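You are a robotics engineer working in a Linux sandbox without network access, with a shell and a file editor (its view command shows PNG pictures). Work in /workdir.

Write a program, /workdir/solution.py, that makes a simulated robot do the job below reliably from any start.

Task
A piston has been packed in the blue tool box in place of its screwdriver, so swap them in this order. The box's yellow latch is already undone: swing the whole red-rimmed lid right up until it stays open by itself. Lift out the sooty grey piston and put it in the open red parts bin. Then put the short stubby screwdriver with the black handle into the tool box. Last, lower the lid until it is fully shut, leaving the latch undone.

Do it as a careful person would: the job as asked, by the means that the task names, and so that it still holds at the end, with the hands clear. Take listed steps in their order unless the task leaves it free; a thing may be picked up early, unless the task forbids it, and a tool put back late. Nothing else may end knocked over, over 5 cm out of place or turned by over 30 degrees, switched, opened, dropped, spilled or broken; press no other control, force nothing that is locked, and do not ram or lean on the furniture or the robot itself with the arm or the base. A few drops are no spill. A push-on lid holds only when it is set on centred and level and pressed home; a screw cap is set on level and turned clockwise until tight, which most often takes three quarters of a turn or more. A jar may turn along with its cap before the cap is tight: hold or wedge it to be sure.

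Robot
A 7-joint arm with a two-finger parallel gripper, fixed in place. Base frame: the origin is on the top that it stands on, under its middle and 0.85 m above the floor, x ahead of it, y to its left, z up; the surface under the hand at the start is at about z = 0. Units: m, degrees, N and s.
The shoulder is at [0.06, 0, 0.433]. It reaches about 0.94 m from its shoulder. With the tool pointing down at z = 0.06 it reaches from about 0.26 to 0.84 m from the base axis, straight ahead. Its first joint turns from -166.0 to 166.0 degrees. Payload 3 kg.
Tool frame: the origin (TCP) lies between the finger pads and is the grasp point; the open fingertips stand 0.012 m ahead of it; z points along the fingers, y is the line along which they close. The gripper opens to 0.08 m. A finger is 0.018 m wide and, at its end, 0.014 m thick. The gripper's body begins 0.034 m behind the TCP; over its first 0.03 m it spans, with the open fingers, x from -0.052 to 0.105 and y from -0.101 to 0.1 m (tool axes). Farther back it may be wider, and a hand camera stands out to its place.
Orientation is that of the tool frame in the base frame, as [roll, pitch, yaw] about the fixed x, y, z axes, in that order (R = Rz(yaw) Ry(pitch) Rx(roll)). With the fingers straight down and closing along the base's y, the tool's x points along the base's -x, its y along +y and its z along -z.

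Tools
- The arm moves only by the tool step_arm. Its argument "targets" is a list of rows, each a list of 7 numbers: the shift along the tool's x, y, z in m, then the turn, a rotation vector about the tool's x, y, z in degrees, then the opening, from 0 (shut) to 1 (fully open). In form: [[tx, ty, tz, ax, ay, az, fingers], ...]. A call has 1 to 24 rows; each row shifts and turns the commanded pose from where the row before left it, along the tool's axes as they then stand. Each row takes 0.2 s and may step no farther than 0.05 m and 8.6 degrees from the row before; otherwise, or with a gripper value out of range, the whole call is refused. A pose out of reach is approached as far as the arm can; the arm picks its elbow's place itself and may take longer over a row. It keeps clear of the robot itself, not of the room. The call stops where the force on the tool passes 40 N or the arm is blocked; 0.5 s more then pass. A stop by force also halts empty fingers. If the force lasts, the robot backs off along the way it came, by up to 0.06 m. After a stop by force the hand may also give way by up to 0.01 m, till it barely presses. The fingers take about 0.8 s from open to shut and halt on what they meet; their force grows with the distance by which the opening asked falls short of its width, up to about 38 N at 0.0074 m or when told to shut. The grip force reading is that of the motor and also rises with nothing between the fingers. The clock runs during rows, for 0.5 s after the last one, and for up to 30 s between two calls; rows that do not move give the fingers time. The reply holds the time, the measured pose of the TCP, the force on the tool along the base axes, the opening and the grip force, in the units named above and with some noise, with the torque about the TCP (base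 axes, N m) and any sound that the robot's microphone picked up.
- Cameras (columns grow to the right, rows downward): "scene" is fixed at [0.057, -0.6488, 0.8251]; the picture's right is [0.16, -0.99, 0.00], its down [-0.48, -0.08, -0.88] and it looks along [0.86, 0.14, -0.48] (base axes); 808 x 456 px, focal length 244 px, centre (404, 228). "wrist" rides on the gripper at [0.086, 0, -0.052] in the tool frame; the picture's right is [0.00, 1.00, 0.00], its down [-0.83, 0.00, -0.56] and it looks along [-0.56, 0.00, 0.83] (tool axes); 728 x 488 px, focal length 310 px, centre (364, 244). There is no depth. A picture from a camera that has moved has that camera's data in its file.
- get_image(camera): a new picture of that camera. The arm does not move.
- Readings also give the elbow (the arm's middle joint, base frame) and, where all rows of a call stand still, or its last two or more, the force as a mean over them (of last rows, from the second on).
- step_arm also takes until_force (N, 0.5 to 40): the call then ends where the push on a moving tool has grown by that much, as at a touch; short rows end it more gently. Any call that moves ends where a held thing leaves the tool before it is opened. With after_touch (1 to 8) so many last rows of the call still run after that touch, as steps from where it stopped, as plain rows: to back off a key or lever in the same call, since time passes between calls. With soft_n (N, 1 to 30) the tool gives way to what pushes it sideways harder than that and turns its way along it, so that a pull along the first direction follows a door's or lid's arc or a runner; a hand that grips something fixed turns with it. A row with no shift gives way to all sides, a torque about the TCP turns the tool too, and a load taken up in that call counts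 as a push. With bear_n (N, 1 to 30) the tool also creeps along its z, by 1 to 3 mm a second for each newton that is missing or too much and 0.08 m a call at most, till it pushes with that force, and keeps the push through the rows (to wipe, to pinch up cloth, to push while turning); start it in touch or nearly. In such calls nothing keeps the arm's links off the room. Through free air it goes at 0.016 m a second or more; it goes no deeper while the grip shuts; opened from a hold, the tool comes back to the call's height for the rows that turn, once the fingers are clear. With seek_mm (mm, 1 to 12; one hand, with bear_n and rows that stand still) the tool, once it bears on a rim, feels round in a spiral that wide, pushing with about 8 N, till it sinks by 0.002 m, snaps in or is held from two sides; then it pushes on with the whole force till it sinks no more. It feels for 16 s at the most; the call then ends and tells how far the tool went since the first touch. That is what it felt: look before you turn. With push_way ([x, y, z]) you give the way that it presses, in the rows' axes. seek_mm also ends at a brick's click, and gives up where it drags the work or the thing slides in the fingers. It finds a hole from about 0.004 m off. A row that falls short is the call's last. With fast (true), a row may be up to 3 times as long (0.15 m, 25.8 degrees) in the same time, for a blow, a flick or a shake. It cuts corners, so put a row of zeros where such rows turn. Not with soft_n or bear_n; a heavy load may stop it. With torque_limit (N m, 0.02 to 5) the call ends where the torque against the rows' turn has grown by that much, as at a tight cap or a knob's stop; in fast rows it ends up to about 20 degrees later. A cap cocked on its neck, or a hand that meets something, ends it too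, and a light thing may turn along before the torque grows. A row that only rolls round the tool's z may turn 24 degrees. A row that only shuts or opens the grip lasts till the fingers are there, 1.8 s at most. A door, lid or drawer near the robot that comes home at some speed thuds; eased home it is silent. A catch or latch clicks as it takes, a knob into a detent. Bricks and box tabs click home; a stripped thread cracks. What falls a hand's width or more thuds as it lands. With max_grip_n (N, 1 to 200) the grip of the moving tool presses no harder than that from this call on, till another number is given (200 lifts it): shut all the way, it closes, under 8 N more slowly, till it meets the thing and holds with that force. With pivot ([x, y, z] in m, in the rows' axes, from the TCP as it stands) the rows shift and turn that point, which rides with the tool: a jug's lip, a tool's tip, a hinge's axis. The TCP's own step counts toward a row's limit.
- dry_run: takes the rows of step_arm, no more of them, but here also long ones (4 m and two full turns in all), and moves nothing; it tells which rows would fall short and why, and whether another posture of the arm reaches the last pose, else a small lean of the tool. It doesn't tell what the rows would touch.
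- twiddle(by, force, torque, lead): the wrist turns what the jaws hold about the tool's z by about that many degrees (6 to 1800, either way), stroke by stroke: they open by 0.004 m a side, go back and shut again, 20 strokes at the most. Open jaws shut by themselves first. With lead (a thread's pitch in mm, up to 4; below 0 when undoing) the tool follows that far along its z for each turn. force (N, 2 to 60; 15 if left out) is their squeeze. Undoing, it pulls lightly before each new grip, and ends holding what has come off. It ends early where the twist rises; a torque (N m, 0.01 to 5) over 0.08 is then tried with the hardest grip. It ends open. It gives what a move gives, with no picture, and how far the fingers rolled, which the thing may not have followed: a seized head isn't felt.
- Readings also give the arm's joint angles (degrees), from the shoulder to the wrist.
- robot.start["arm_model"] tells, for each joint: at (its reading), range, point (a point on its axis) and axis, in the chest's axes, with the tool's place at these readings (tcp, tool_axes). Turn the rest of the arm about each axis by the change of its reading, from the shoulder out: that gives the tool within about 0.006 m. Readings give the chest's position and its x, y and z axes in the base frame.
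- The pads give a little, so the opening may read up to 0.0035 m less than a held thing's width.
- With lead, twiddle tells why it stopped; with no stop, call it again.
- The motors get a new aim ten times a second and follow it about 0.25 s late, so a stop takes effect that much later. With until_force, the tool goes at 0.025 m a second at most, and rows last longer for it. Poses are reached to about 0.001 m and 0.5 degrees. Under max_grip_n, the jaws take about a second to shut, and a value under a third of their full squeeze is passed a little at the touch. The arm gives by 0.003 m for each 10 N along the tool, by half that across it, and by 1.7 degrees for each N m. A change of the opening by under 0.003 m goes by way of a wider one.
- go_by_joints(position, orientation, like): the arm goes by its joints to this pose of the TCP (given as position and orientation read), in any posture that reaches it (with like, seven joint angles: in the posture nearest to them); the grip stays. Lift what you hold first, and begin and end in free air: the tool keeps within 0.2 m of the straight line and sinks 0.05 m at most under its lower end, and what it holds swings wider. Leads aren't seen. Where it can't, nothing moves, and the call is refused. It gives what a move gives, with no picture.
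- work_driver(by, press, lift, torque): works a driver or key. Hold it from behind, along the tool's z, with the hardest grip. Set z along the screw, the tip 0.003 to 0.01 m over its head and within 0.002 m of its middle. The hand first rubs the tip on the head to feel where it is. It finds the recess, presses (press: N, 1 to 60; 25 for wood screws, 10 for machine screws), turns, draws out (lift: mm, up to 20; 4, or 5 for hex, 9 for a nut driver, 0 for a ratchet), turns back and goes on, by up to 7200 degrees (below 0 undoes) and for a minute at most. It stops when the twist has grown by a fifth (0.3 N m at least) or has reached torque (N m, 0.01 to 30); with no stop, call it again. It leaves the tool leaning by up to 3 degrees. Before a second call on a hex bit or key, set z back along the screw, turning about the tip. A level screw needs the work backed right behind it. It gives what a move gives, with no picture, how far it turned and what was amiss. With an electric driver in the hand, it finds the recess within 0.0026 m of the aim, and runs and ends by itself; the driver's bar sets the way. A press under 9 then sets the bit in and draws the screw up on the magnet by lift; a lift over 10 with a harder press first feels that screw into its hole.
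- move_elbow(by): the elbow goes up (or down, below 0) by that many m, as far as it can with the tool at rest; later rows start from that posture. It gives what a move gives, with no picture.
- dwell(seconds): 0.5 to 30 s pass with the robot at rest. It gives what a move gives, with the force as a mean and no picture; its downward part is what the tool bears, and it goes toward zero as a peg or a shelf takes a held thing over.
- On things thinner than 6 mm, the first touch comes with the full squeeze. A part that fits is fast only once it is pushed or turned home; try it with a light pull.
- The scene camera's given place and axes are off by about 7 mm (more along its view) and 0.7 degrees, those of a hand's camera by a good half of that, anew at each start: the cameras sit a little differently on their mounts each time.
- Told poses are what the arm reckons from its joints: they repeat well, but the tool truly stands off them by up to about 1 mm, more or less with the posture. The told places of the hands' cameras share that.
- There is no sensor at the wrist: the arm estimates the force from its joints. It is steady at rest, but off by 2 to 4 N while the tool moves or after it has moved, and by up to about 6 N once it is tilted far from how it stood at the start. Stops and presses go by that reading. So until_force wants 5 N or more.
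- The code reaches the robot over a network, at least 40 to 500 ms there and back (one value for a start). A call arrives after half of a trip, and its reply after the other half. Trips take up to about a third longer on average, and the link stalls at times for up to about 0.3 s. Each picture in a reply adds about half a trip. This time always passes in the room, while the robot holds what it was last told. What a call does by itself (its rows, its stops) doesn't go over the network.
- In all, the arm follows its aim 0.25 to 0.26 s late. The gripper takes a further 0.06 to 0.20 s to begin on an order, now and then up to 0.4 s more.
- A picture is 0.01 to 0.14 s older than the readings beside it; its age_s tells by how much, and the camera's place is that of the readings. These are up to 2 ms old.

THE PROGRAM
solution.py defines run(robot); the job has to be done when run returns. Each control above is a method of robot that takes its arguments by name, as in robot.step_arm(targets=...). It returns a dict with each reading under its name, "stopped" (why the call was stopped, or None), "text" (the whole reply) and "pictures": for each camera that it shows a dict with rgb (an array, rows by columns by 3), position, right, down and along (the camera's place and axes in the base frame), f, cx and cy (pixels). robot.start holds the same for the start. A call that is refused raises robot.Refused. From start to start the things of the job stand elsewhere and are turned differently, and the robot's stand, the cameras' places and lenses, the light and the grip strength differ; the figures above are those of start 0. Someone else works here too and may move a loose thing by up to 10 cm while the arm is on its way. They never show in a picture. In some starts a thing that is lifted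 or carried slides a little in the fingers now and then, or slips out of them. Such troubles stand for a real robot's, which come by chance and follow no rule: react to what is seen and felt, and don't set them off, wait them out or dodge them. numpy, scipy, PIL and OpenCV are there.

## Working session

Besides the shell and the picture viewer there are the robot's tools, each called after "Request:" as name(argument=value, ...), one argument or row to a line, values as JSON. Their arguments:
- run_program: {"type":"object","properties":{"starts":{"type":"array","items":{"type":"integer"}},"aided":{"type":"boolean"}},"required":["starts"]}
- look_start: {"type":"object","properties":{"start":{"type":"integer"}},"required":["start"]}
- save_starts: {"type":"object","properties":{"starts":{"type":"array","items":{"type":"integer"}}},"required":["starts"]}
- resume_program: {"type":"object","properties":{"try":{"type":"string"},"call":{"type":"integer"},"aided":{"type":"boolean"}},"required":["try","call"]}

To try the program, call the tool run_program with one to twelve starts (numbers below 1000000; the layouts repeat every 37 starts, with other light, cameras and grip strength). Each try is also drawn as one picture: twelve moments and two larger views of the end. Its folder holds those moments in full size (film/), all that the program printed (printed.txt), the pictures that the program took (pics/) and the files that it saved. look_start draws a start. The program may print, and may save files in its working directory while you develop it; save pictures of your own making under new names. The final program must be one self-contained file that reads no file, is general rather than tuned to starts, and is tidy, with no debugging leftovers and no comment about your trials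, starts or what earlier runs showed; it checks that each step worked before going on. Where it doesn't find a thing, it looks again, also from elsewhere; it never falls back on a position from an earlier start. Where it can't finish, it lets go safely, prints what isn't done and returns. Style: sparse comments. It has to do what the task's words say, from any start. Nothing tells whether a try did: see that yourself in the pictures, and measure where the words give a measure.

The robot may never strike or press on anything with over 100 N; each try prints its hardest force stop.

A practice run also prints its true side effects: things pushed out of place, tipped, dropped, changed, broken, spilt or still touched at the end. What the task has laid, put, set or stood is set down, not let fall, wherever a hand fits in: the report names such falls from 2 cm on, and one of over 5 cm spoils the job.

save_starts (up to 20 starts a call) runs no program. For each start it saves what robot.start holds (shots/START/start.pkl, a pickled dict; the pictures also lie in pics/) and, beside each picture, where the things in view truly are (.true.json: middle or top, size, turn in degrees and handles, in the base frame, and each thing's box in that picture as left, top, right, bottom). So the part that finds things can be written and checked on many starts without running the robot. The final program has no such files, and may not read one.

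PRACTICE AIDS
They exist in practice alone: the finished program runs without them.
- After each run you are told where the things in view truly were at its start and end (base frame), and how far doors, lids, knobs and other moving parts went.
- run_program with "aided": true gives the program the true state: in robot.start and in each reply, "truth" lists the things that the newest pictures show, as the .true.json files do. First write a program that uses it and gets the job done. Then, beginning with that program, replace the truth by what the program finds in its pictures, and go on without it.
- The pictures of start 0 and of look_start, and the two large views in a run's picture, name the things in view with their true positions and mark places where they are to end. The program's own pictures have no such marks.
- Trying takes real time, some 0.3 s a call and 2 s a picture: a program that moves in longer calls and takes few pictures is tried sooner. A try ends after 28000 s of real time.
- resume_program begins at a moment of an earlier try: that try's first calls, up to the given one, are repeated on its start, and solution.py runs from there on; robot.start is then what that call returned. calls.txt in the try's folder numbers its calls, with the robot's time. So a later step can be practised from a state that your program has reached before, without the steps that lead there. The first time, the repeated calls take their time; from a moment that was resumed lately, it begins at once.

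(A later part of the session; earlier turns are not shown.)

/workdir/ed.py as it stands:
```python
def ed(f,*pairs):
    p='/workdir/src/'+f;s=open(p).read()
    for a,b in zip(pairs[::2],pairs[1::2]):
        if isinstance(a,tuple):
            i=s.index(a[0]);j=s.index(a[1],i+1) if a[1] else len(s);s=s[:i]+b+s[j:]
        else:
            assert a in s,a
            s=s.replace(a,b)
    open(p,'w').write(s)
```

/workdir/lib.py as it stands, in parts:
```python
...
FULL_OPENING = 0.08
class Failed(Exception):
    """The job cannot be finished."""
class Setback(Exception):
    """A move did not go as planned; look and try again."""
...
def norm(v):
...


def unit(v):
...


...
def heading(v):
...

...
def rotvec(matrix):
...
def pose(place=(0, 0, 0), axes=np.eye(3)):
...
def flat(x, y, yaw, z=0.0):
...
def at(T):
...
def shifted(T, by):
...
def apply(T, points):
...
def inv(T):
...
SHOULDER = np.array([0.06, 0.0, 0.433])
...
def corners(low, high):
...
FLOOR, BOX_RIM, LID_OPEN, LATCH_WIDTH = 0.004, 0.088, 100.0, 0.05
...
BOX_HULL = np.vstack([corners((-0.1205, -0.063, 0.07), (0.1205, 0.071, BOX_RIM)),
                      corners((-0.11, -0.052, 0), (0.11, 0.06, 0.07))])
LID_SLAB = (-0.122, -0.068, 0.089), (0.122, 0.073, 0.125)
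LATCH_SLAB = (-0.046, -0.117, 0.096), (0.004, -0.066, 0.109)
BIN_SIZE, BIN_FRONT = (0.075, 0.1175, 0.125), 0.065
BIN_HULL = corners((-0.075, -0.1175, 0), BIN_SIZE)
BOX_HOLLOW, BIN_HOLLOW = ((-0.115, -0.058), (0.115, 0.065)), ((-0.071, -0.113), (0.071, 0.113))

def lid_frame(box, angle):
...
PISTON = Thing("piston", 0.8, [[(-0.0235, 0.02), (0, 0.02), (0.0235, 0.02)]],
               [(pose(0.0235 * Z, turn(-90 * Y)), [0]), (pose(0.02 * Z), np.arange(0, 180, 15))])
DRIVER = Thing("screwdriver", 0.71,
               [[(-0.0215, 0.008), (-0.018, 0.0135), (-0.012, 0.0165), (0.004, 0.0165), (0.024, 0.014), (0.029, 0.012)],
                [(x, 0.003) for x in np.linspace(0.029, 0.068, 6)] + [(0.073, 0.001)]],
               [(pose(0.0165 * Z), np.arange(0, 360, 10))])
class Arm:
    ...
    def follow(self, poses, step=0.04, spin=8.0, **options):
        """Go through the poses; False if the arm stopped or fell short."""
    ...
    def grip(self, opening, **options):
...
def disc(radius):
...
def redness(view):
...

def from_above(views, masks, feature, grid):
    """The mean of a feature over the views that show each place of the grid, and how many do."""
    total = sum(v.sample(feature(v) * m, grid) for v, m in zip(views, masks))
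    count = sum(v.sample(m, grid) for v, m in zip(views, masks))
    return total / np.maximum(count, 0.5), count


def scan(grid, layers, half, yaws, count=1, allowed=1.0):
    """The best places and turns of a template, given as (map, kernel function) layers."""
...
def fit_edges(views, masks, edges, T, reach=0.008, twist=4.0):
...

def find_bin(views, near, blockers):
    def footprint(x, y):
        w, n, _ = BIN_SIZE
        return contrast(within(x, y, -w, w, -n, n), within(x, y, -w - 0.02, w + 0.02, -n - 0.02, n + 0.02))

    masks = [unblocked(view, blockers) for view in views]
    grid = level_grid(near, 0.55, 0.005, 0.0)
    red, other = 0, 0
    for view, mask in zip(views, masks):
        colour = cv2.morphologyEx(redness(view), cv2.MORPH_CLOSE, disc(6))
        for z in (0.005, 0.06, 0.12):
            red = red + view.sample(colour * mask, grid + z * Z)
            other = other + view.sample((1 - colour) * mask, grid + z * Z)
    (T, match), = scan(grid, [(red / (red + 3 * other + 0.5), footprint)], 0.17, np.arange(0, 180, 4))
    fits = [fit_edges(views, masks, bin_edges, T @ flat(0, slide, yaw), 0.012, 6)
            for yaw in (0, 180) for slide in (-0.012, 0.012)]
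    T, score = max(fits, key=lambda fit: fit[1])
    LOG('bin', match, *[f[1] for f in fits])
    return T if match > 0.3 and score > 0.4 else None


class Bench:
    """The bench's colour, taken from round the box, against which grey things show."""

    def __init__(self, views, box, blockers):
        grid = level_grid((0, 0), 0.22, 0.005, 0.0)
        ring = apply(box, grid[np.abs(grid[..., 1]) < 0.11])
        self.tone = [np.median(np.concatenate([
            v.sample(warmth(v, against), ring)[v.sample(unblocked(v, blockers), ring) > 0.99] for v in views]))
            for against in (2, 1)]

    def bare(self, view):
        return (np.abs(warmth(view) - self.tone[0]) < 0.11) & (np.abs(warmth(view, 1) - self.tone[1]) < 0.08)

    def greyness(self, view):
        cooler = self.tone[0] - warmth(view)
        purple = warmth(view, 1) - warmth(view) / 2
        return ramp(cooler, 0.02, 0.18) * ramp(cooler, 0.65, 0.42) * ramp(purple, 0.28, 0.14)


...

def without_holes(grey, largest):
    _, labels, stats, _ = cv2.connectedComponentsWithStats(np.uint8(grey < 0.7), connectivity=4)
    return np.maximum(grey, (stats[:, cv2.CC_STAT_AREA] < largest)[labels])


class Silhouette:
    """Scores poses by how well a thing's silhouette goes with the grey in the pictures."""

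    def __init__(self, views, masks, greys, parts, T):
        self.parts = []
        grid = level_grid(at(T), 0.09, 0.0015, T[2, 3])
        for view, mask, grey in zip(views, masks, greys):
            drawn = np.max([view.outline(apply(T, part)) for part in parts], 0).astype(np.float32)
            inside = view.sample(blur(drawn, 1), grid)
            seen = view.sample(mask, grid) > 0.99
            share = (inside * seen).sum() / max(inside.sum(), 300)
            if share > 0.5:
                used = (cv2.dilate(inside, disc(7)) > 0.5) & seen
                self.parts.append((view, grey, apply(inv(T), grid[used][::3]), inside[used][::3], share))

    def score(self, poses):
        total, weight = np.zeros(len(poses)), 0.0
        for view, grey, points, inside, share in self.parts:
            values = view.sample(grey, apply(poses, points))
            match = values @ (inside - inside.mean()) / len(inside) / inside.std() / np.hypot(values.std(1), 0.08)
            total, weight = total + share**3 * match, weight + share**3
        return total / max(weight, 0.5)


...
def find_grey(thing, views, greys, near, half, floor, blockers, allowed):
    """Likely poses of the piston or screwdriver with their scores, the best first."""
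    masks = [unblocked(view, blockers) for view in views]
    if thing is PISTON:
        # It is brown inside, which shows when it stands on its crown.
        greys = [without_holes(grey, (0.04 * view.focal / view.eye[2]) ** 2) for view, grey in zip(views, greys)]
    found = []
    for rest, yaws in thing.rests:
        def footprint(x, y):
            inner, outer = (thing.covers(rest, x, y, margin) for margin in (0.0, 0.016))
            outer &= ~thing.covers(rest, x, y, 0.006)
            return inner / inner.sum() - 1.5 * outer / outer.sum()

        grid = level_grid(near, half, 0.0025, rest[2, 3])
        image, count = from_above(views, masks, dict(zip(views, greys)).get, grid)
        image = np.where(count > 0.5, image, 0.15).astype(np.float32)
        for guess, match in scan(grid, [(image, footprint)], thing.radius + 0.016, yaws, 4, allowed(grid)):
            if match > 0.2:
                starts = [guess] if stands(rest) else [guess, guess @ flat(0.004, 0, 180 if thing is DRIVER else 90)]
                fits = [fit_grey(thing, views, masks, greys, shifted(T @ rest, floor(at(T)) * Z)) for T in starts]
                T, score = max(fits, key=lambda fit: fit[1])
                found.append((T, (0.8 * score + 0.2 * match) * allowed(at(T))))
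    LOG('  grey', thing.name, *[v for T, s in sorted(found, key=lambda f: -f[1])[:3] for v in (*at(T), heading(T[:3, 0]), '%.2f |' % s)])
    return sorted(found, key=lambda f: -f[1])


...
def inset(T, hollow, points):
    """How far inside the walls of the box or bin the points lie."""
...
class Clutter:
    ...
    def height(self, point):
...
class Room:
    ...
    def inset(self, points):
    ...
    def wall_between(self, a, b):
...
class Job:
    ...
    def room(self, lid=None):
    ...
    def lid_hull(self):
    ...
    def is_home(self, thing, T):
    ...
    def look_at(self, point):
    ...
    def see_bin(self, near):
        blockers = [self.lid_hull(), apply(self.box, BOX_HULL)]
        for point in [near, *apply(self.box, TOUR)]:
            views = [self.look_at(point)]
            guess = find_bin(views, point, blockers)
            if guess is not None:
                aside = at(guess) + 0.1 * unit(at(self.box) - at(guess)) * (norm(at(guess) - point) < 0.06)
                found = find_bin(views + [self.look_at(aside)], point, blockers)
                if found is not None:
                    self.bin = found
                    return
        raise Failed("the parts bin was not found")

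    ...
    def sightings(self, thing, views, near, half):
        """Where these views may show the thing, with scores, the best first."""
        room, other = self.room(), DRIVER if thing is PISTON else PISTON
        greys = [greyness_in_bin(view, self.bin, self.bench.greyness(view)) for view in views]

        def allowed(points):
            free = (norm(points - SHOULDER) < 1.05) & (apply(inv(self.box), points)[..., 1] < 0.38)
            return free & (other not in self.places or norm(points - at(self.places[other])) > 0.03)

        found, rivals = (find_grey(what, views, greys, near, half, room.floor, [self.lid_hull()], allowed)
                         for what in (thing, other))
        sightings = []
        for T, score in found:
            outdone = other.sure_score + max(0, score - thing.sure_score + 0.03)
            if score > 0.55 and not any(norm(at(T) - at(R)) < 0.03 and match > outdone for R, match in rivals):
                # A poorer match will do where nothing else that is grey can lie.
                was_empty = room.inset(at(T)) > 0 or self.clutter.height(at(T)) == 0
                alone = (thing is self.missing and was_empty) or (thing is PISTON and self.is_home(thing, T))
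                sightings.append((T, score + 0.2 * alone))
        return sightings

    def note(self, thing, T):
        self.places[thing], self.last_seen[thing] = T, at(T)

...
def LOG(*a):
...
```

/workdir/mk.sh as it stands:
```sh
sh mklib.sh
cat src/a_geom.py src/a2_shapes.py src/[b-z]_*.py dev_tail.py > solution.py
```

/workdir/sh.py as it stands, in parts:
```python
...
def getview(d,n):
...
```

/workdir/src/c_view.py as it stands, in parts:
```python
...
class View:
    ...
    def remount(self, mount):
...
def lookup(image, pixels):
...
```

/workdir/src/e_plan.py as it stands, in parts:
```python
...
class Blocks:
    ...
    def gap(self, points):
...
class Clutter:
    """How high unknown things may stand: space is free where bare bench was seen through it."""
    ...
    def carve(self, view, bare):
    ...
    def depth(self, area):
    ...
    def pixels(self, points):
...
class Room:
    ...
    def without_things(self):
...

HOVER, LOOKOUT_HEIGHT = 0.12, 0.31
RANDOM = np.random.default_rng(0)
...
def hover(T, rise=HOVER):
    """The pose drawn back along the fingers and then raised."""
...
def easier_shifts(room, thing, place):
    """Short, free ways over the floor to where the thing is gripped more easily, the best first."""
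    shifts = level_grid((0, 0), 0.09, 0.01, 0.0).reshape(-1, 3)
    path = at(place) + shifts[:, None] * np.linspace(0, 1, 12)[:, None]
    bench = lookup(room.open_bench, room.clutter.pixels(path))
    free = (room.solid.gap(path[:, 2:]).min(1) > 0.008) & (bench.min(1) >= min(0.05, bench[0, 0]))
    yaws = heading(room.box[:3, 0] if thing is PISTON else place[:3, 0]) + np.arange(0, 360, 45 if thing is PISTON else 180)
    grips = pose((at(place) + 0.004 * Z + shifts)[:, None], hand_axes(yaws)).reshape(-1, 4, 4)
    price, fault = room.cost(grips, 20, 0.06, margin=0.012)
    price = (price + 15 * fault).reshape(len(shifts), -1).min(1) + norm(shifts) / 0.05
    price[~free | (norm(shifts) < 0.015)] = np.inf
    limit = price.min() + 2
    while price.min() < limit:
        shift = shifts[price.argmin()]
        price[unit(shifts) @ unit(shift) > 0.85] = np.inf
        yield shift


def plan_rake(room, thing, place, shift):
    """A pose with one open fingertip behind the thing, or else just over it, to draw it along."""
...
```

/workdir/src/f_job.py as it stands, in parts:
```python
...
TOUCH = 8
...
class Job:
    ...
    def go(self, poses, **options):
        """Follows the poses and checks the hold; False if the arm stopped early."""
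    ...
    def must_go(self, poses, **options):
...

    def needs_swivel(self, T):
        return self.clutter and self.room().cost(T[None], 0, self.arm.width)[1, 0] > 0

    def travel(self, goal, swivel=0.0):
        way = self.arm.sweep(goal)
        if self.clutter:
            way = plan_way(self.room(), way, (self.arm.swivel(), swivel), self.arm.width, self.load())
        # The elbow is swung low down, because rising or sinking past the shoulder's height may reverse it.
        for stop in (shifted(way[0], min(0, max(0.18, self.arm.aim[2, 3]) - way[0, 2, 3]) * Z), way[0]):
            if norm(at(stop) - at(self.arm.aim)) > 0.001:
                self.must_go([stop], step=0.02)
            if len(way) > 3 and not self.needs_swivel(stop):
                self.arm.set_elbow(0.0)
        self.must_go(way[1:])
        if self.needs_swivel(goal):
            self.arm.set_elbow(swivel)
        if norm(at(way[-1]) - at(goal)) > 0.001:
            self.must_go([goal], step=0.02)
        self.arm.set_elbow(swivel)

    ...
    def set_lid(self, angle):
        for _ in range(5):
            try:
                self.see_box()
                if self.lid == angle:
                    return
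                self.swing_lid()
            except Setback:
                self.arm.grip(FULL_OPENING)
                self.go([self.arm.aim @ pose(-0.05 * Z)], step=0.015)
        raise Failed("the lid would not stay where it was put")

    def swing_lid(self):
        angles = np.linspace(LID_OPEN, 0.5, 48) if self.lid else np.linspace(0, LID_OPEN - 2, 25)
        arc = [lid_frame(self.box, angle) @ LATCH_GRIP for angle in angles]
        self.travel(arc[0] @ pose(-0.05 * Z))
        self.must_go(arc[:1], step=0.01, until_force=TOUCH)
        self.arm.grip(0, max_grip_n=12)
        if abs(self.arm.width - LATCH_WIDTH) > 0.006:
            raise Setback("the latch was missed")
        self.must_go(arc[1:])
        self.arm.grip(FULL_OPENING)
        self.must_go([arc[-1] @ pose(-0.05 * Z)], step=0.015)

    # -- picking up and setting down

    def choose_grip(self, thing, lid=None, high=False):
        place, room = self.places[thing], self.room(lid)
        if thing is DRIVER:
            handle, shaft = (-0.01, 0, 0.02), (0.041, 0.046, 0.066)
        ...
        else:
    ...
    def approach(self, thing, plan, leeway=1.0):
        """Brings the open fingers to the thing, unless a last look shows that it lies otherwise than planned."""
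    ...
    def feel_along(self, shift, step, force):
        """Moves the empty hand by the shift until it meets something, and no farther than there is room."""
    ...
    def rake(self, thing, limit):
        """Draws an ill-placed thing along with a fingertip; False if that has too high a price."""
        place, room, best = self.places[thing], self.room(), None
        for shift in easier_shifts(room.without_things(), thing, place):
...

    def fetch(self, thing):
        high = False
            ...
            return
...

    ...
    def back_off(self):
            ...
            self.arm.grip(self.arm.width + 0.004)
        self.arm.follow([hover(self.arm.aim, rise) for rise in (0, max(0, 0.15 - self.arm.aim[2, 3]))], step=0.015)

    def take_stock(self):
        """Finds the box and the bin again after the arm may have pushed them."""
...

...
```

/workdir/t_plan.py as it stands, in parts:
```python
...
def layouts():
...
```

View /workdir/v/m1.png

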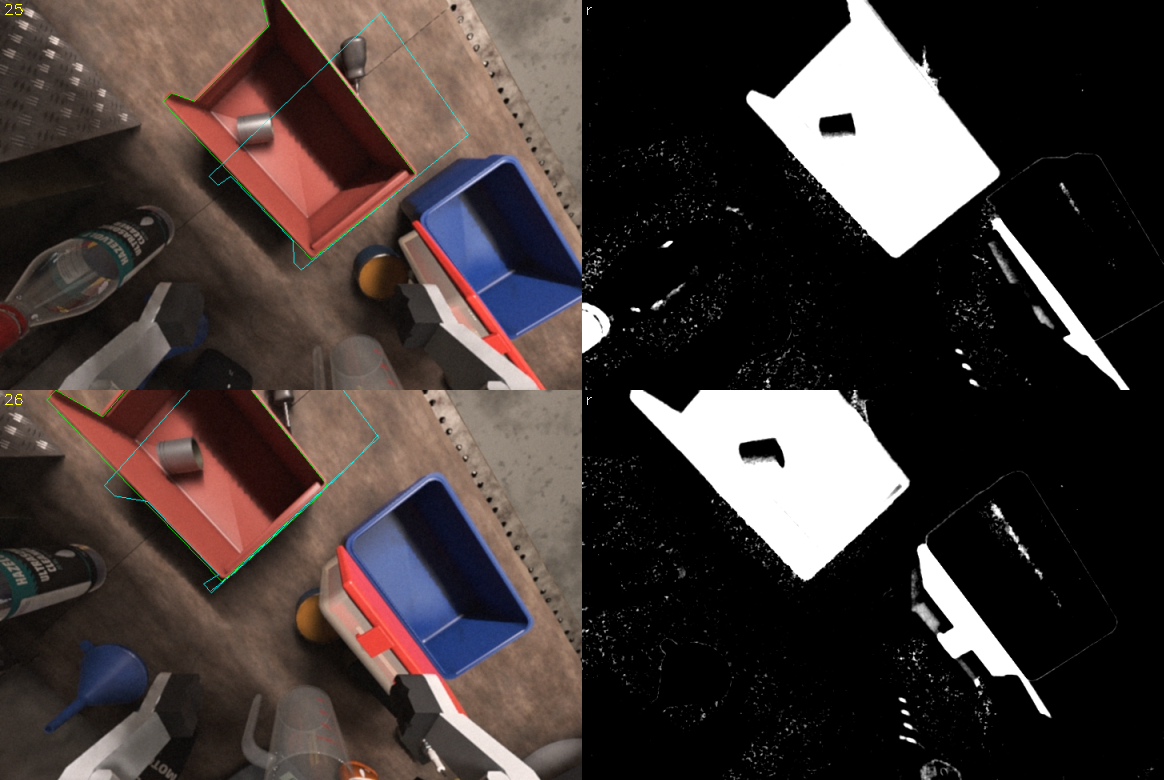

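```bash
cd /workdir && cat > /tmp/e.py <<'EOF'
from ed import ed
ed('d_find.py', 'def find_bin(views, near, blockers):', 'def find_bin(views, near, blockers, before=None):',
"        colour = cv2.morphologyEx(redness(view), cv2.MORPH_CLOSE, disc(6))\n", "        colour = without_holes(view, cv2.morphologyEx(redness(view), cv2.MORPH_CLOSE, disc(6)), 0.07)\n",
("    (T, match), = scan(grid, [(red / (red", "class Bench"), '''    layers = [(red / (red + 3 * other + 0.5), footprint)]
    (along, match), = scan(grid, layers, 0.17, np.arange(0, 180, 4))
    (across, _), = scan(grid, layers, 0.17, heading(along[:3, 0]) + np.arange(70, 111, 4))
    starts = [T @ flat(0, slide, yaw) for T in (along, across) for yaw in (0, 180) for slide in (-0.024, 0, 0.024)]
    fits = [fit_edges(views, masks, bin_edges, T, 0.012, 6) for T in starts + [before] if T is not None]
    T, score = max(fits, key=lambda fit: fit[1])
    LOG('bin', match, score, *at(T)[:2], heading(T[:3, 0]))
    return T if match > 0.25 and score > 0.62 else None


''',
("def without_holes(", "class Silhouette"), "",
"def from_above(", '''def without_holes(view, colour, width):
    """Fills the holes in a colour's map that are smaller than a square of that width on the bench."""
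    _, labels, stats, _ = cv2.connectedComponentsWithStats(np.uint8(colour < 0.7), connectivity=4)
    return np.maximum(colour, (stats[:, cv2.CC_STAT_AREA] < (width * view.focal / view.eye[2]) ** 2)[labels])


def from_above(''',
"[without_holes(grey, (0.04 * view.focal / view.eye[2]) ** 2) for view", "[without_holes(view, grey, 0.04) for view")
ed('a2_shapes.py', "LATCH_SLAB = (-0.046, -0.117, 0.096), (0.004, -0.066, 0.109)\n", "", "BIN_HULL = corners((-0.075, -0.1175, 0), BIN_SIZE)\n", "")
ed('f_job.py', "guess = find_bin(views, point, blockers)", "guess = find_bin(views, point, blockers, self.bin)",
"[self.look_at(aside)], point, blockers)", "[self.look_at(aside)], point, blockers, guess)",
("        found, rivals = (", "    def note("), '''        def find(what, middle, reach):
            return find_grey(what, views, greys, middle, reach, room.floor, [self.lid_hull()], allowed)

        def is_other(T, score):
            was = self.places.get(other)
            if was is None or norm(at(T) - at(was)) > 0.25 or room.wall_between(at(T), at(was)):
                return False
            outdone = other.sure_score + max(0, score - thing.sure_score + 0.03)
            return any(norm(at(T) - at(R)) < 0.03 and match > outdone for R, match in find(other, at(T), 0.1))

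        found = [(T, score + self.odds(thing, T)) for T, score in find(thing, near, half)
                 if score > 0.55 and not is_other(T, score)]
        return sorted(found, key=lambda sighting: -sighting[1])

    def odds(self, thing, T):
        """What the place adds to a score: a poorer match will do where nothing else that is grey can lie."""
        was_empty = self.room().inset(at(T)) > 0 or self.clutter.height(at(T)) == 0
        if (thing is self.missing and was_empty) or (thing is PISTON and self.is_home(thing, T)):
            return 0.2
        return -0.12 if thing is PISTON and not was_empty else 0.0

''')
EOF
PYTHONPATH=. python /tmp/e.py && sh mk.sh && cat > t_b4.py <<'EOF'
from sh import *
import lib,glob,time
lib.LOG=lambda *a:print('   ',*[round(float(x),3) if not isinstance(x,str) else x for x in a])
for d,ns in(('025_start123',[(25,),(25,26),(17,),(18,),(29,)]),('025_start111',[(12,),(12,13),(15,),(30,)])):
    for n in ns:
        vs=[getview('runs/'+d,k)[1] for k in n];x=getview('runs/'+d,11)[0];t=time.time()
        print(d,n,at(x['bin']).round(3),round(heading(x['bin'][:3,0])),end='')
        find_bin(vs,at(x['bin']),[apply(lid_frame(x['box'],100),corners(*LID_SLAB)),apply(x['box'],BOX_HULL)])
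print(time.time()-t)
EOF
python t_b4.py; cat t_way.py; grep -B14 -A3 "way 37.6" runs/025_start114/log.txt | grep -v grey; grep -B32 -A3 "way 91.5" runs/025_start134/log.txt | grep "search\|way\|look\|^position\|^orient\|^joint an\|elbow "
```

```text
025_start123 (25,) [0.844 0.141 0.   ] 93    bin 0.397 0.9 0.844 0.141 92.44
025_start123 (25, 26) [0.844 0.141 0.   ] 93    bin 0.483 0.887 0.844 0.141 92.6
025_start123 (17,) [0.844 0.141 0.   ] 93    bin 0.436 0.895 0.844 0.141 92.56
025_start123 (18,) [0.844 0.141 0.   ] 93    bin 0.442 0.933 0.843 0.141 93.0
025_start123 (29,) [0.844 0.141 0.   ] 93    bin 0.492 0.835 0.846 0.141 93.04
025_start111 (12,) [0.75  0.261 0.   ] -87    bin 0.463 0.866 0.749 0.264 -86.84
025_start111 (12, 13) [0.75  0.261 0.   ] -87    bin 0.539 0.847 0.747 0.264 -86.76
025_start111 (15,) [0.75  0.261 0.   ] -87    bin 0.431 0.93 0.75 0.264 -86.84
025_start111 (30,) [0.75  0.261 0.   ] -87    bin 0.488 0.891 0.75 0.264 -86.76
0.3978707790374756
import glob,pickle,sys,re
import lib
from lib import *
from sh import getview
from mont import mont
lib.LOG=lambda *a:None
src=open('/tmp/e_plan_old.py').read();old=dict(vars(lib));exec(src[src.index('def plan_way'):src.index('def plan_lookout')],old)
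ims=[];lab=[]
for d in sorted(sum([glob.glob('runs/'+a) for a in sys.argv[1:]],[])):
    C=None;prev=None;draw=[]
    N=len(glob.glob(d+'/p*.pkl'));xl,_,b=getview(d,N)
    C=Clutter(at(xl['box']))
    for n in range(1,N+1):
        x,v,_=getview(d,n);v.remount(xl['mount'])
        if x['held'] is not None and prev['held'] is None:
            pl={(PISTON if 'piston' in t['name'] else DRIVER):pose(t['centre']) for t in prev['truth'] if t['name'] in('sooty piston','stubby screwdriver') and norm((at(prev['T'])-t['centre'])[:2])>.08}
            room=Room(x['box'],x['lid'],x['bin'],C,pl)
            a=Arm.__new__(Arm);a.aim=shifted(prev['T'],-0.095*Z);a.joints=Posture(a.aim).joints[0]
            sw=a.sweep(x['T'])
            draw+=[(f(room,sw,(0,0),x['w'],x['held']),c) for f,c in((old['plan_way'],(0,0,255)),(plan_way,(0,255,0)))]
            print(d[5:],[(round(w[:,2,3].max(),3),np.round(room.check(w,0,x['w'],x['held'])[1].min(0)*1000).astype(int).tolist()) for w,c in draw[-1:]])
        C.carve(v,b.bare(v));prev=x
    im=cv2.cvtColor(np.uint8(np.clip(room.open_bench/0.09,0,1)*200),cv2.COLOR_GRAY2BGR);k=5
    im=cv2.resize(im,None,fx=k,fy=k,interpolation=cv2.INTER_NEAREST)
    P=lambda p:np.int32((C.pixels(p)+.5)*k)
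    for p in P(room.solid.edges): im[p[1],p[0]]=(255,0,0)
    for w,c in draw: cv2.polylines(im,[P(at(w))],False,c,2 if c[2] else 1)
    im=im[::-1][150:470,250:650].copy()
    ims.append(im);lab.append(d[14:]+' '+' '.join('%.2f'%w[:,2,3].max() for w,c in draw))
mont(ims,'v/m1.png',4,.85,lab)
138   way 2.3 0.3100
149 elbow 0.0000 -0.0186
149 look 14 0.8083 -0.0920 0.1544 111.5
149 pick screwdriver 0.0005 -0.0007 0.0000 0.0000 0.8090 -0.0927 0.0165 111.5
160 lowered 0.0001 -0.0002 0.0005 0.2000 0.0000 -1.4
162 gripped 0.0349 -0.0003 -0.0000 0.0007 -1.0 -0.0000 -0.0000 1.2 0.2000 -1.1
164   search 0.1428 0.0000 0.0000 0.5547 -0.0222 0.0222 89.1 -8.9 0.4488
164   way 1.9 0.1600
174 elbow 0.0000 -0.2413
174 look 15 0.5546 -0.0190 0.1598 89.4
174 put 0.6961 -0.0003 -0.0004 0.0000 0.0000
182 lowered -0.0004 0.0000 0.0018 -1.2 -0.6000 0.6000
186   way 37.6 0.3100
193 look 16 0.5545 0.0387 0.3103 89.2
203   search 0.1409 0.0000 0.0000 0.5550 -0.0191 0.0216 86.2 -9.2 0.1371
203   way 1.5 0.1594
212 look 17 0.5538 -0.0156 0.1595 86.2
position: [0.555, -0.0146, 0.029]
orientation: [-179.7, -9.2, -93.3]
joint angles: [9.2, 43.9, -9.8, 128.7, -16.0, 8.7, -68.8]
position: [0.5543, -0.0139, 0.0281]
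orientation: [-179.6, -8.8, -93.2]
joint angles: [8.7, 43.9, -9.4, 128.8, -16.0, 8.3, -69.0]
228   way 91.5 0.3100
234 look 18 0.5574 0.0476 0.3107 86.2
```

```bash
cd /workdir; grep -n "before" src/d_find.py src/f_job.py | head; grep -A8 "STOP" runs/012_start0/log.txt | head -12
```

```text
src/d_find.py:189:def find_bin(views, near, blockers, before=None):
src/d_find.py:206:    fits = [fit_edges(views, masks, bin_edges, T, 0.012, 6) for T in starts + [before] if T is not None]
22 STOP clock: 21.5
position: [0.7256, 0.3132, 0.377]
orientation: [-180.0, -20.7, -75.3]
wrist_force: [-1.6, 1.5, -0.7]
wrist_torque: [-0.15, -0.27, 0.21]
grip_width: 0.08
grip_force: 0.0
joint angles: [20.2, 43.4, 16.4, 63.5, -31.1, 82.6, -65.3]
elbow: [0.3101, 0.1168, 0.6079]
```

```bash
cd /workdir && cat > /tmp/e.py <<'EOF'
from ed import ed
ed('e_plan.py', "HOVER, LOOKOUT_HEIGHT = 0.12, 0.31", "HOVER, LOOKOUT_HEIGHT = 0.12, 0.304")
ed('f_job.py', "    def needs_swivel(", '''    def retrace(self, poses):
        """Goes back through the poses that were passed before a stop."""
        passed = np.argmin([norm(at(miss)) + 0.002 * norm(rotvec(miss[:3, :3])) for miss in inv(self.arm.aim) @ poses])
        self.go(poses[:passed][::-1], step=0.02)

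    def needs_swivel(''',
"        self.must_go(way[1:])\n", '''        if not self.go(way[1:]):
            self.retrace(way)
            raise Setback("the arm was stopped")
''',
("            except Setback:\n                self.arm.grip(FULL_OPENING)", '        raise Failed("the lid would'), "            except Setback:\n                self.back_off()\n",
("        self.must_go(arc[:1]", "    # -- picking"), '''        if self.go(arc[:1], step=0.01, until_force=TOUCH):
            self.arm.grip(0, max_grip_n=12)
            if self.has_latch() and not self.go(arc[1:]) and self.has_latch():
                self.retrace(arc)
            self.arm.grip(FULL_OPENING)
        self.must_go([self.arm.aim @ pose(-0.05 * Z)], step=0.015)

    def has_latch(self):
        return abs(self.arm.width - LATCH_WIDTH) < 0.006

''',
("        self.arm.follow([hover(self.arm.aim, rise) for", "    def take_stock"), '''        if self.arm.aim[2, 3] < LOOKOUT_HEIGHT - 0.02:
            self.arm.follow([hover(self.arm.aim, rise) for rise in (0, max(0, 0.15 - self.arm.aim[2, 3]))], step=0.01)

''')
EOF
PYTHONPATH=. python /tmp/e.py && sh mk.sh && grep "pick screw" runs/025_start135/log.txt; cat > t_cov.py <<'EOF'
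import glob,sys,time,types
from t_plan import *
from sh import getview
L=layouts();rng=np.random.default_rng(int(sys.argv[1]))
runs={}
for d in sorted(glob.glob('runs/01[3-9]_*')+glob.glob('runs/02[235]_*')): runs[int(d.split('start')[1])%37]=d
def job(s):
    d=runs[s];xl,_,b=getview(d,8);C=Clutter(at(xl['box']))
    for n in range(1,8):
        x,v,_=getview(d,n);v.remount(xl['mount']);C.carve(v,b.bare(v))
    J=Job.__new__(Job);J.box,J.bin,J.clutter,J.lid,J.places,J.held=xl['box'],xl['bin'],C,100.,{},None
    return J
if __name__=='__main__':
  for s in (list(map(int,sys.argv[3:])) or rng.permutation(37)):
    B,N,S=L[s]
    if S is None or s not in runs: print(s,'skip');continue
    J=job(s);C=J.clutter;C.heights[norm(C.grid-apply(S,DRIVER.middle))<.07]=0;bare=C.depth(C.heights==0)
    for k in range(int(sys.argv[2])):
        for _ in range(200):
            a=rng.uniform(0,6.283);m=apply(S,DRIVER.middle)+rng.uniform(.05,.1)*np.array([np.cos(a),np.sin(a),0])
            P=flat(m[0],m[1],heading(S[:3,0])+rng.uniform(-20,20),.0165)@pose(-DRIVER.middle)
            pts=apply(P,DRIVER.points)
            if lookup(bare,C.pixels(pts)).min()>.002 and J.room().solid.gap(pts).min()>.008 and norm((m-SHOULDER)[:2])<.87: break
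        else: continue
        J.places={DRIVER:P};t=time.time();g=J.choose_grip(DRIVER,100.);o='grip %.1f'%g.price if g else 'NOGRIP'
        if not g or g.price>10:
            room=J.room();rk=[(sh,plan_rake(room,DRIVER,P,sh)) for sh in easier_shifts(room.without_things(),DRIVER,P)]
            o+=' rake '+' '.join('%s:%s'%(sh[:2].round(2).tolist(),'%.1f'%p.price if p else '-') for sh,p in rk)
            g0=J.choose_grip(DRIVER,0);o+=' shut %s'%('%.1f'%g0.price if g0 else '-')
            if not g and not g0 and not any(p for _,p in rk): o+=' FAIL'
        print(s,'%.3f %.3f %.0f'%(*at(P)[:2],heading(P[:3,0])),'r%.3f'%norm((at(P)-SHOULDER)[:2]),o,flush=True)
EOF
export OMP_NUM_THREADS=1 OPENBLAS_NUM_THREADS=1; (python t_cov.py 1 3 > /tmp/cov1.txt 2>&1 & python t_cov.py 2 3 > /tmp/cov2.txt 2>&1; wait); cat /tmp/cov[12].txt | wc -l; cat /tmp/cov[12].txt | grep "rake\|skip\|Error"
```

```text
139 pick screwdriver 0.0015 0.0015 0.0000 0.9000 0.8135 -0.0697 0.0165 173.0
179 pick screwdriver 0.0001 0.0013 0.0000 0.0000 0.9033 -0.0881 0.0165 154.0
225 pick screwdriver 0.0015 0.0008 0.0000 0.0000 0.8042 -0.0785 0.0165 174.0
Still running in the background as job /tmp/bash_jobs.1000/47c0d83ff6af (pid 6548).
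```

```bash
cd /workdir; cat /tmp/cov[12].txt | wc -l; cat /tmp/cov[12].txt | grep -c rake;  cat /tmp/cov[12].txt | grep "rake\|skip\|Error" | sort -n | cut -c1-150
```

```text
182
41
0 0.805 0.153 163 r0.761 NOGRIP rake [-0.0, -0.09]:4.6 shut -
0 0.841 0.141 163 r0.794 NOGRIP rake [-0.02, -0.07]:0.5 shut -
0 0.847 0.139 148 r0.799 grip 13.2 rake [-0.03, -0.07]:0.2 shut 15.3
0 0.942 0.123 164 r0.890 NOGRIP rake [-0.09, -0.09]:- shut - FAIL
0 0.943 0.065 163 r0.885 NOGRIP rake [-0.09, -0.06]:25.3 shut 12.9
TypeError: 'NoneType' object is not subscriptable
TypeError: 'NoneType' object is not subscriptable
2 0.893 0.090 146 r0.838 NOGRIP rake [-0.08, -0.09]:22.1 shut 11.5
4 0.890 -0.058 157 r0.832 NOGRIP rake [-0.05, -0.05]:2.1 shut -
4 0.943 -0.114 147 r0.890 NOGRIP rake [-0.09, 0.03]:- shut - FAIL
7 0.732 0.024 -87 r0.673 NOGRIP rake [0.06, -0.07]:1.0 shut -
10 0.879 0.055 107 r0.821 grip 10.4 rake [-0.06, -0.01]:0.2 [-0.05, -0.05]:0.3 shut 10.1
10 0.920 0.035 114 r0.861 NOGRIP rake [-0.09, -0.02]:9.6 [-0.09, -0.09]:9.8 shut -
11 0.871 0.031 -139 r0.812 grip 17.1 rake [-0.05, -0.09]:2.3 shut -
11 0.892 0.030 -143 r0.832 NOGRIP rake [-0.07, -0.09]:3.7 shut -
11 0.932 -0.050 -155 r0.873 grip 11.2 rake [-0.09, -0.01]:28.6 shut 11.2
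12 0.942 -0.008 148 r0.882 NOGRIP rake [-0.09, -0.04]:- shut - FAIL
14 0.918 0.063 -91 r0.861 NOGRIP rake [-0.09, -0.09]:- shut - FAIL
15 0.911 -0.010 112 r0.851 NOGRIP rake [-0.09, -0.0]:7.5 [-0.09, -0.06]:4.7 shut -
16 0.869 0.206 -100 r0.835 NOGRIP rake [-0.06, -0.02]:- [-0.06, -0.08]:- shut - FAIL
16 0.893 0.049 -105 r0.835 grip 13.7 rake [-0.07, -0.09]:8.8 shut 15.9
16 0.899 0.193 -109 r0.861 NOGRIP rake [-0.09, -0.07]:- shut - FAIL
16 0.904 0.093 -76 r0.849 NOGRIP rake [-0.09, -0.09]:27.9 shut -
16 0.920 0.138 -103 r0.871 NOGRIP rake [-0.09, -0.07]:- shut - FAIL
18 0.947 0.079 159 r0.890 NOGRIP rake [-0.09, -0.08]:- shut - FAIL
21 0.918 -0.020 -132 r0.858 grip 12.8 rake [-0.09, -0.0]:6.1 [-0.09, -0.06]:9.9 shut 12.9
21 0.933 -0.011 -149 r0.873 grip 11.9 rake [-0.09, 0.01]:21.3 shut 11.9
22 0.929 0.040 120 r0.870 NOGRIP rake [-0.09, -0.04]:10.7 shut -
23 0.868 0.053 159 r0.809 grip 12.1 rake [-0.04, -0.09]:0.9 shut 1.4
23 0.937 0.031 175 r0.878 NOGRIP rake [-0.09, -0.06]:- shut 10.0
25 0.942 0.027 161 r0.882 grip 19.1 rake [-0.09, -0.03]:- shut 16.1
26 0.737 0.061 -28 r0.680 grip 31.0 rake [0.01, -0.09]:2.7 shut 16.2
26 0.763 0.059 -35 r0.705 grip 19.6 rake [-0.01, -0.09]:0.1 [0.05, -0.09]:0.2 shut 19.9
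28 0.733 0.054 3 r0.676 NOGRIP rake [0.01, -0.09]:5.0 [0.08, -0.09]:5.0 shut 13.2
28 0.759 0.053 -4 r0.701 NOGRIP rake [-0.0, -0.09]:2.1 [0.06, -0.09]:5.3 [-0.05, -0.08]:3.4 shut -
29 0.683 0.127 -156 r0.636 NOGRIP rake [0.08, 0.09]:39.9 shut 2.6
29 0.698 0.112 -169 r0.647 NOGRIP rake [0.03, -0.09]:1.8 shut 2.9
32 0.903 0.117 -115 r0.851 grip 11.5 rake [-0.08, -0.02]:14.6 [-0.09, 0.03]:9.3 [-0.08, -0.09]:14.4 shut 13.4
34 0.909 -0.007 -36 r0.849 grip 20.3 rake [-0.08, -0.0]:9.5 [-0.09, -0.06]:3.8 shut -
35 0.702 0.091 -16 r0.649 NOGRIP rake [0.02, -0.09]:- shut - FAIL
35 0.809 0.081 8 r0.753 NOGRIP rake [0.01, -0.09]:9.4 [-0.08, -0.09]:14.5 shut -
36 0.849 0.106 13 r0.796 NOGRIP rake [-0.03, -0.09]:8.6 shut 3.0
36 0.855 0.086 18 r0.799 grip 18.7 rake [-0.04, -0.09]:3.7 shut 3.2
```

```bash
cd /workdir && cat > /tmp/e.py <<'EOF'
from ed import ed
ed('e_plan.py', '''    price[~free | (norm(shifts) < 0.015)] = np.inf
    limit = price.min() + 2
''','''    now = price[norm(shifts).argmin()]
    price[~free | (norm(shifts) < 0.015)] = np.inf
    limit = max(0.8 * now, price.min() + 2)
''')
ed('f_job.py', ("        place, room, best = self.places", "    def fetch("), '''        place, room = self.places[thing], self.room()
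        for shift in easier_shifts(room.without_things(), thing, place):
            plan = plan_rake(room, thing, place, shift)
            if plan and plan.price < limit:
                break
        else:
            return False
        if self.approach(thing, plan, leeway=2.5):
            LOG('RAKE', plan.price, *shift[:2])
            del self.places[thing]
            self.feel_along(-0.02 * Z, 0.002, TOUCH)
            self.feel_along(-0.001 * Z, 0.001, TOUCH)
            self.feel_along(shift + 0.012 * unit(shift), 0.004, 2 * TOUCH)
            self.must_go([shifted(self.arm.aim, 0.04 * Z - 0.003 * unit(shift))], step=0.005)
        return True

''')
EOF
PYTHONPATH=. python /tmp/e.py && sh mk.sh && cat > t_cov2.py <<'EOF'
from t_cov import *
for l in [l.split() for f in('/tmp/cov1.txt','/tmp/cov2.txt') for l in open(f) if 'FAIL' in l][int(sys.argv[1])::2]:
    s=int(l[0]);B,N,S=L[s];J=job(s);C=J.clutter;C.heights[norm(C.grid-apply(S,DRIVER.middle))<.07]=0
    P=flat(*map(float,l[1:4]),.0165);J.places={DRIVER:P};room=J.room()
    rk=[(sh,plan_rake(room,DRIVER,P,sh)) for sh in easier_shifts(room.without_things(),DRIVER,P)]
    print(*l[:5],'bin',at(J.bin)[:2].round(2),' '.join('%s:%s'%(sh[:2].round(2).tolist(),'%.1f'%p.price if p else '-') for sh,p in rk),flush=True)
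EOF
export OMP_NUM_THREADS=1 OPENBLAS_NUM_THREADS=1; python t_cov2.py 0 & python t_cov2.py 1; wait
```

```text
16 0.869 0.206 -100 r0.835 bin [0.72 0.27] [-0.05, -0.09]:- [-0.06, -0.01]:- [-0.06, 0.03]:-
12 0.942 -0.008 148 r0.882 bin [0.84 0.14] [-0.09, -0.04]:- [-0.09, 0.02]:- [-0.05, -0.08]:- [-0.06, 0.06]:-
16 0.920 0.138 -103 r0.871 bin [0.72 0.27] [-0.09, -0.07]:- [-0.09, 0.05]:- [-0.03, -0.09]:- [-0.05, 0.09]:-
14 0.918 0.063 -91 r0.861 bin [0.81 0.22] [-0.09, -0.09]:- [-0.09, -0.0]:- [-0.02, -0.09]:31.0 [-0.03, 0.02]:33.2
16 0.899 0.193 -109 r0.861 bin [0.72 0.27] [-0.08, -0.01]:- [-0.08, -0.09]:- [-0.09, 0.05]:- [-0.05, 0.09]:- [-0.01, -0.09]:-
35 0.702 0.091 -16 r0.649 bin [0.77 0.23] [0.02, -0.09]:- [0.09, -0.09]:- [-0.02, -0.05]:- [0.09, 0.01]:- [-0.08, -0.02]:-
18 0.947 0.079 159 r0.890 bin [0.66 0.22] [-0.09, -0.08]:- [-0.09, -0.01]:- [-0.09, 0.05]:- [-0.05, 0.09]:-
4 0.943 -0.114 147 r0.890 bin [0.82 0.12] [-0.09, 0.03]:- [-0.04, 0.05]:37.2
0 0.942 0.123 164 r0.890 bin [0.75 0.26] [-0.09, -0.09]:- [-0.09, -0.02]:- [-0.05, 0.02]:- [-0.02, -0.09]:-
```

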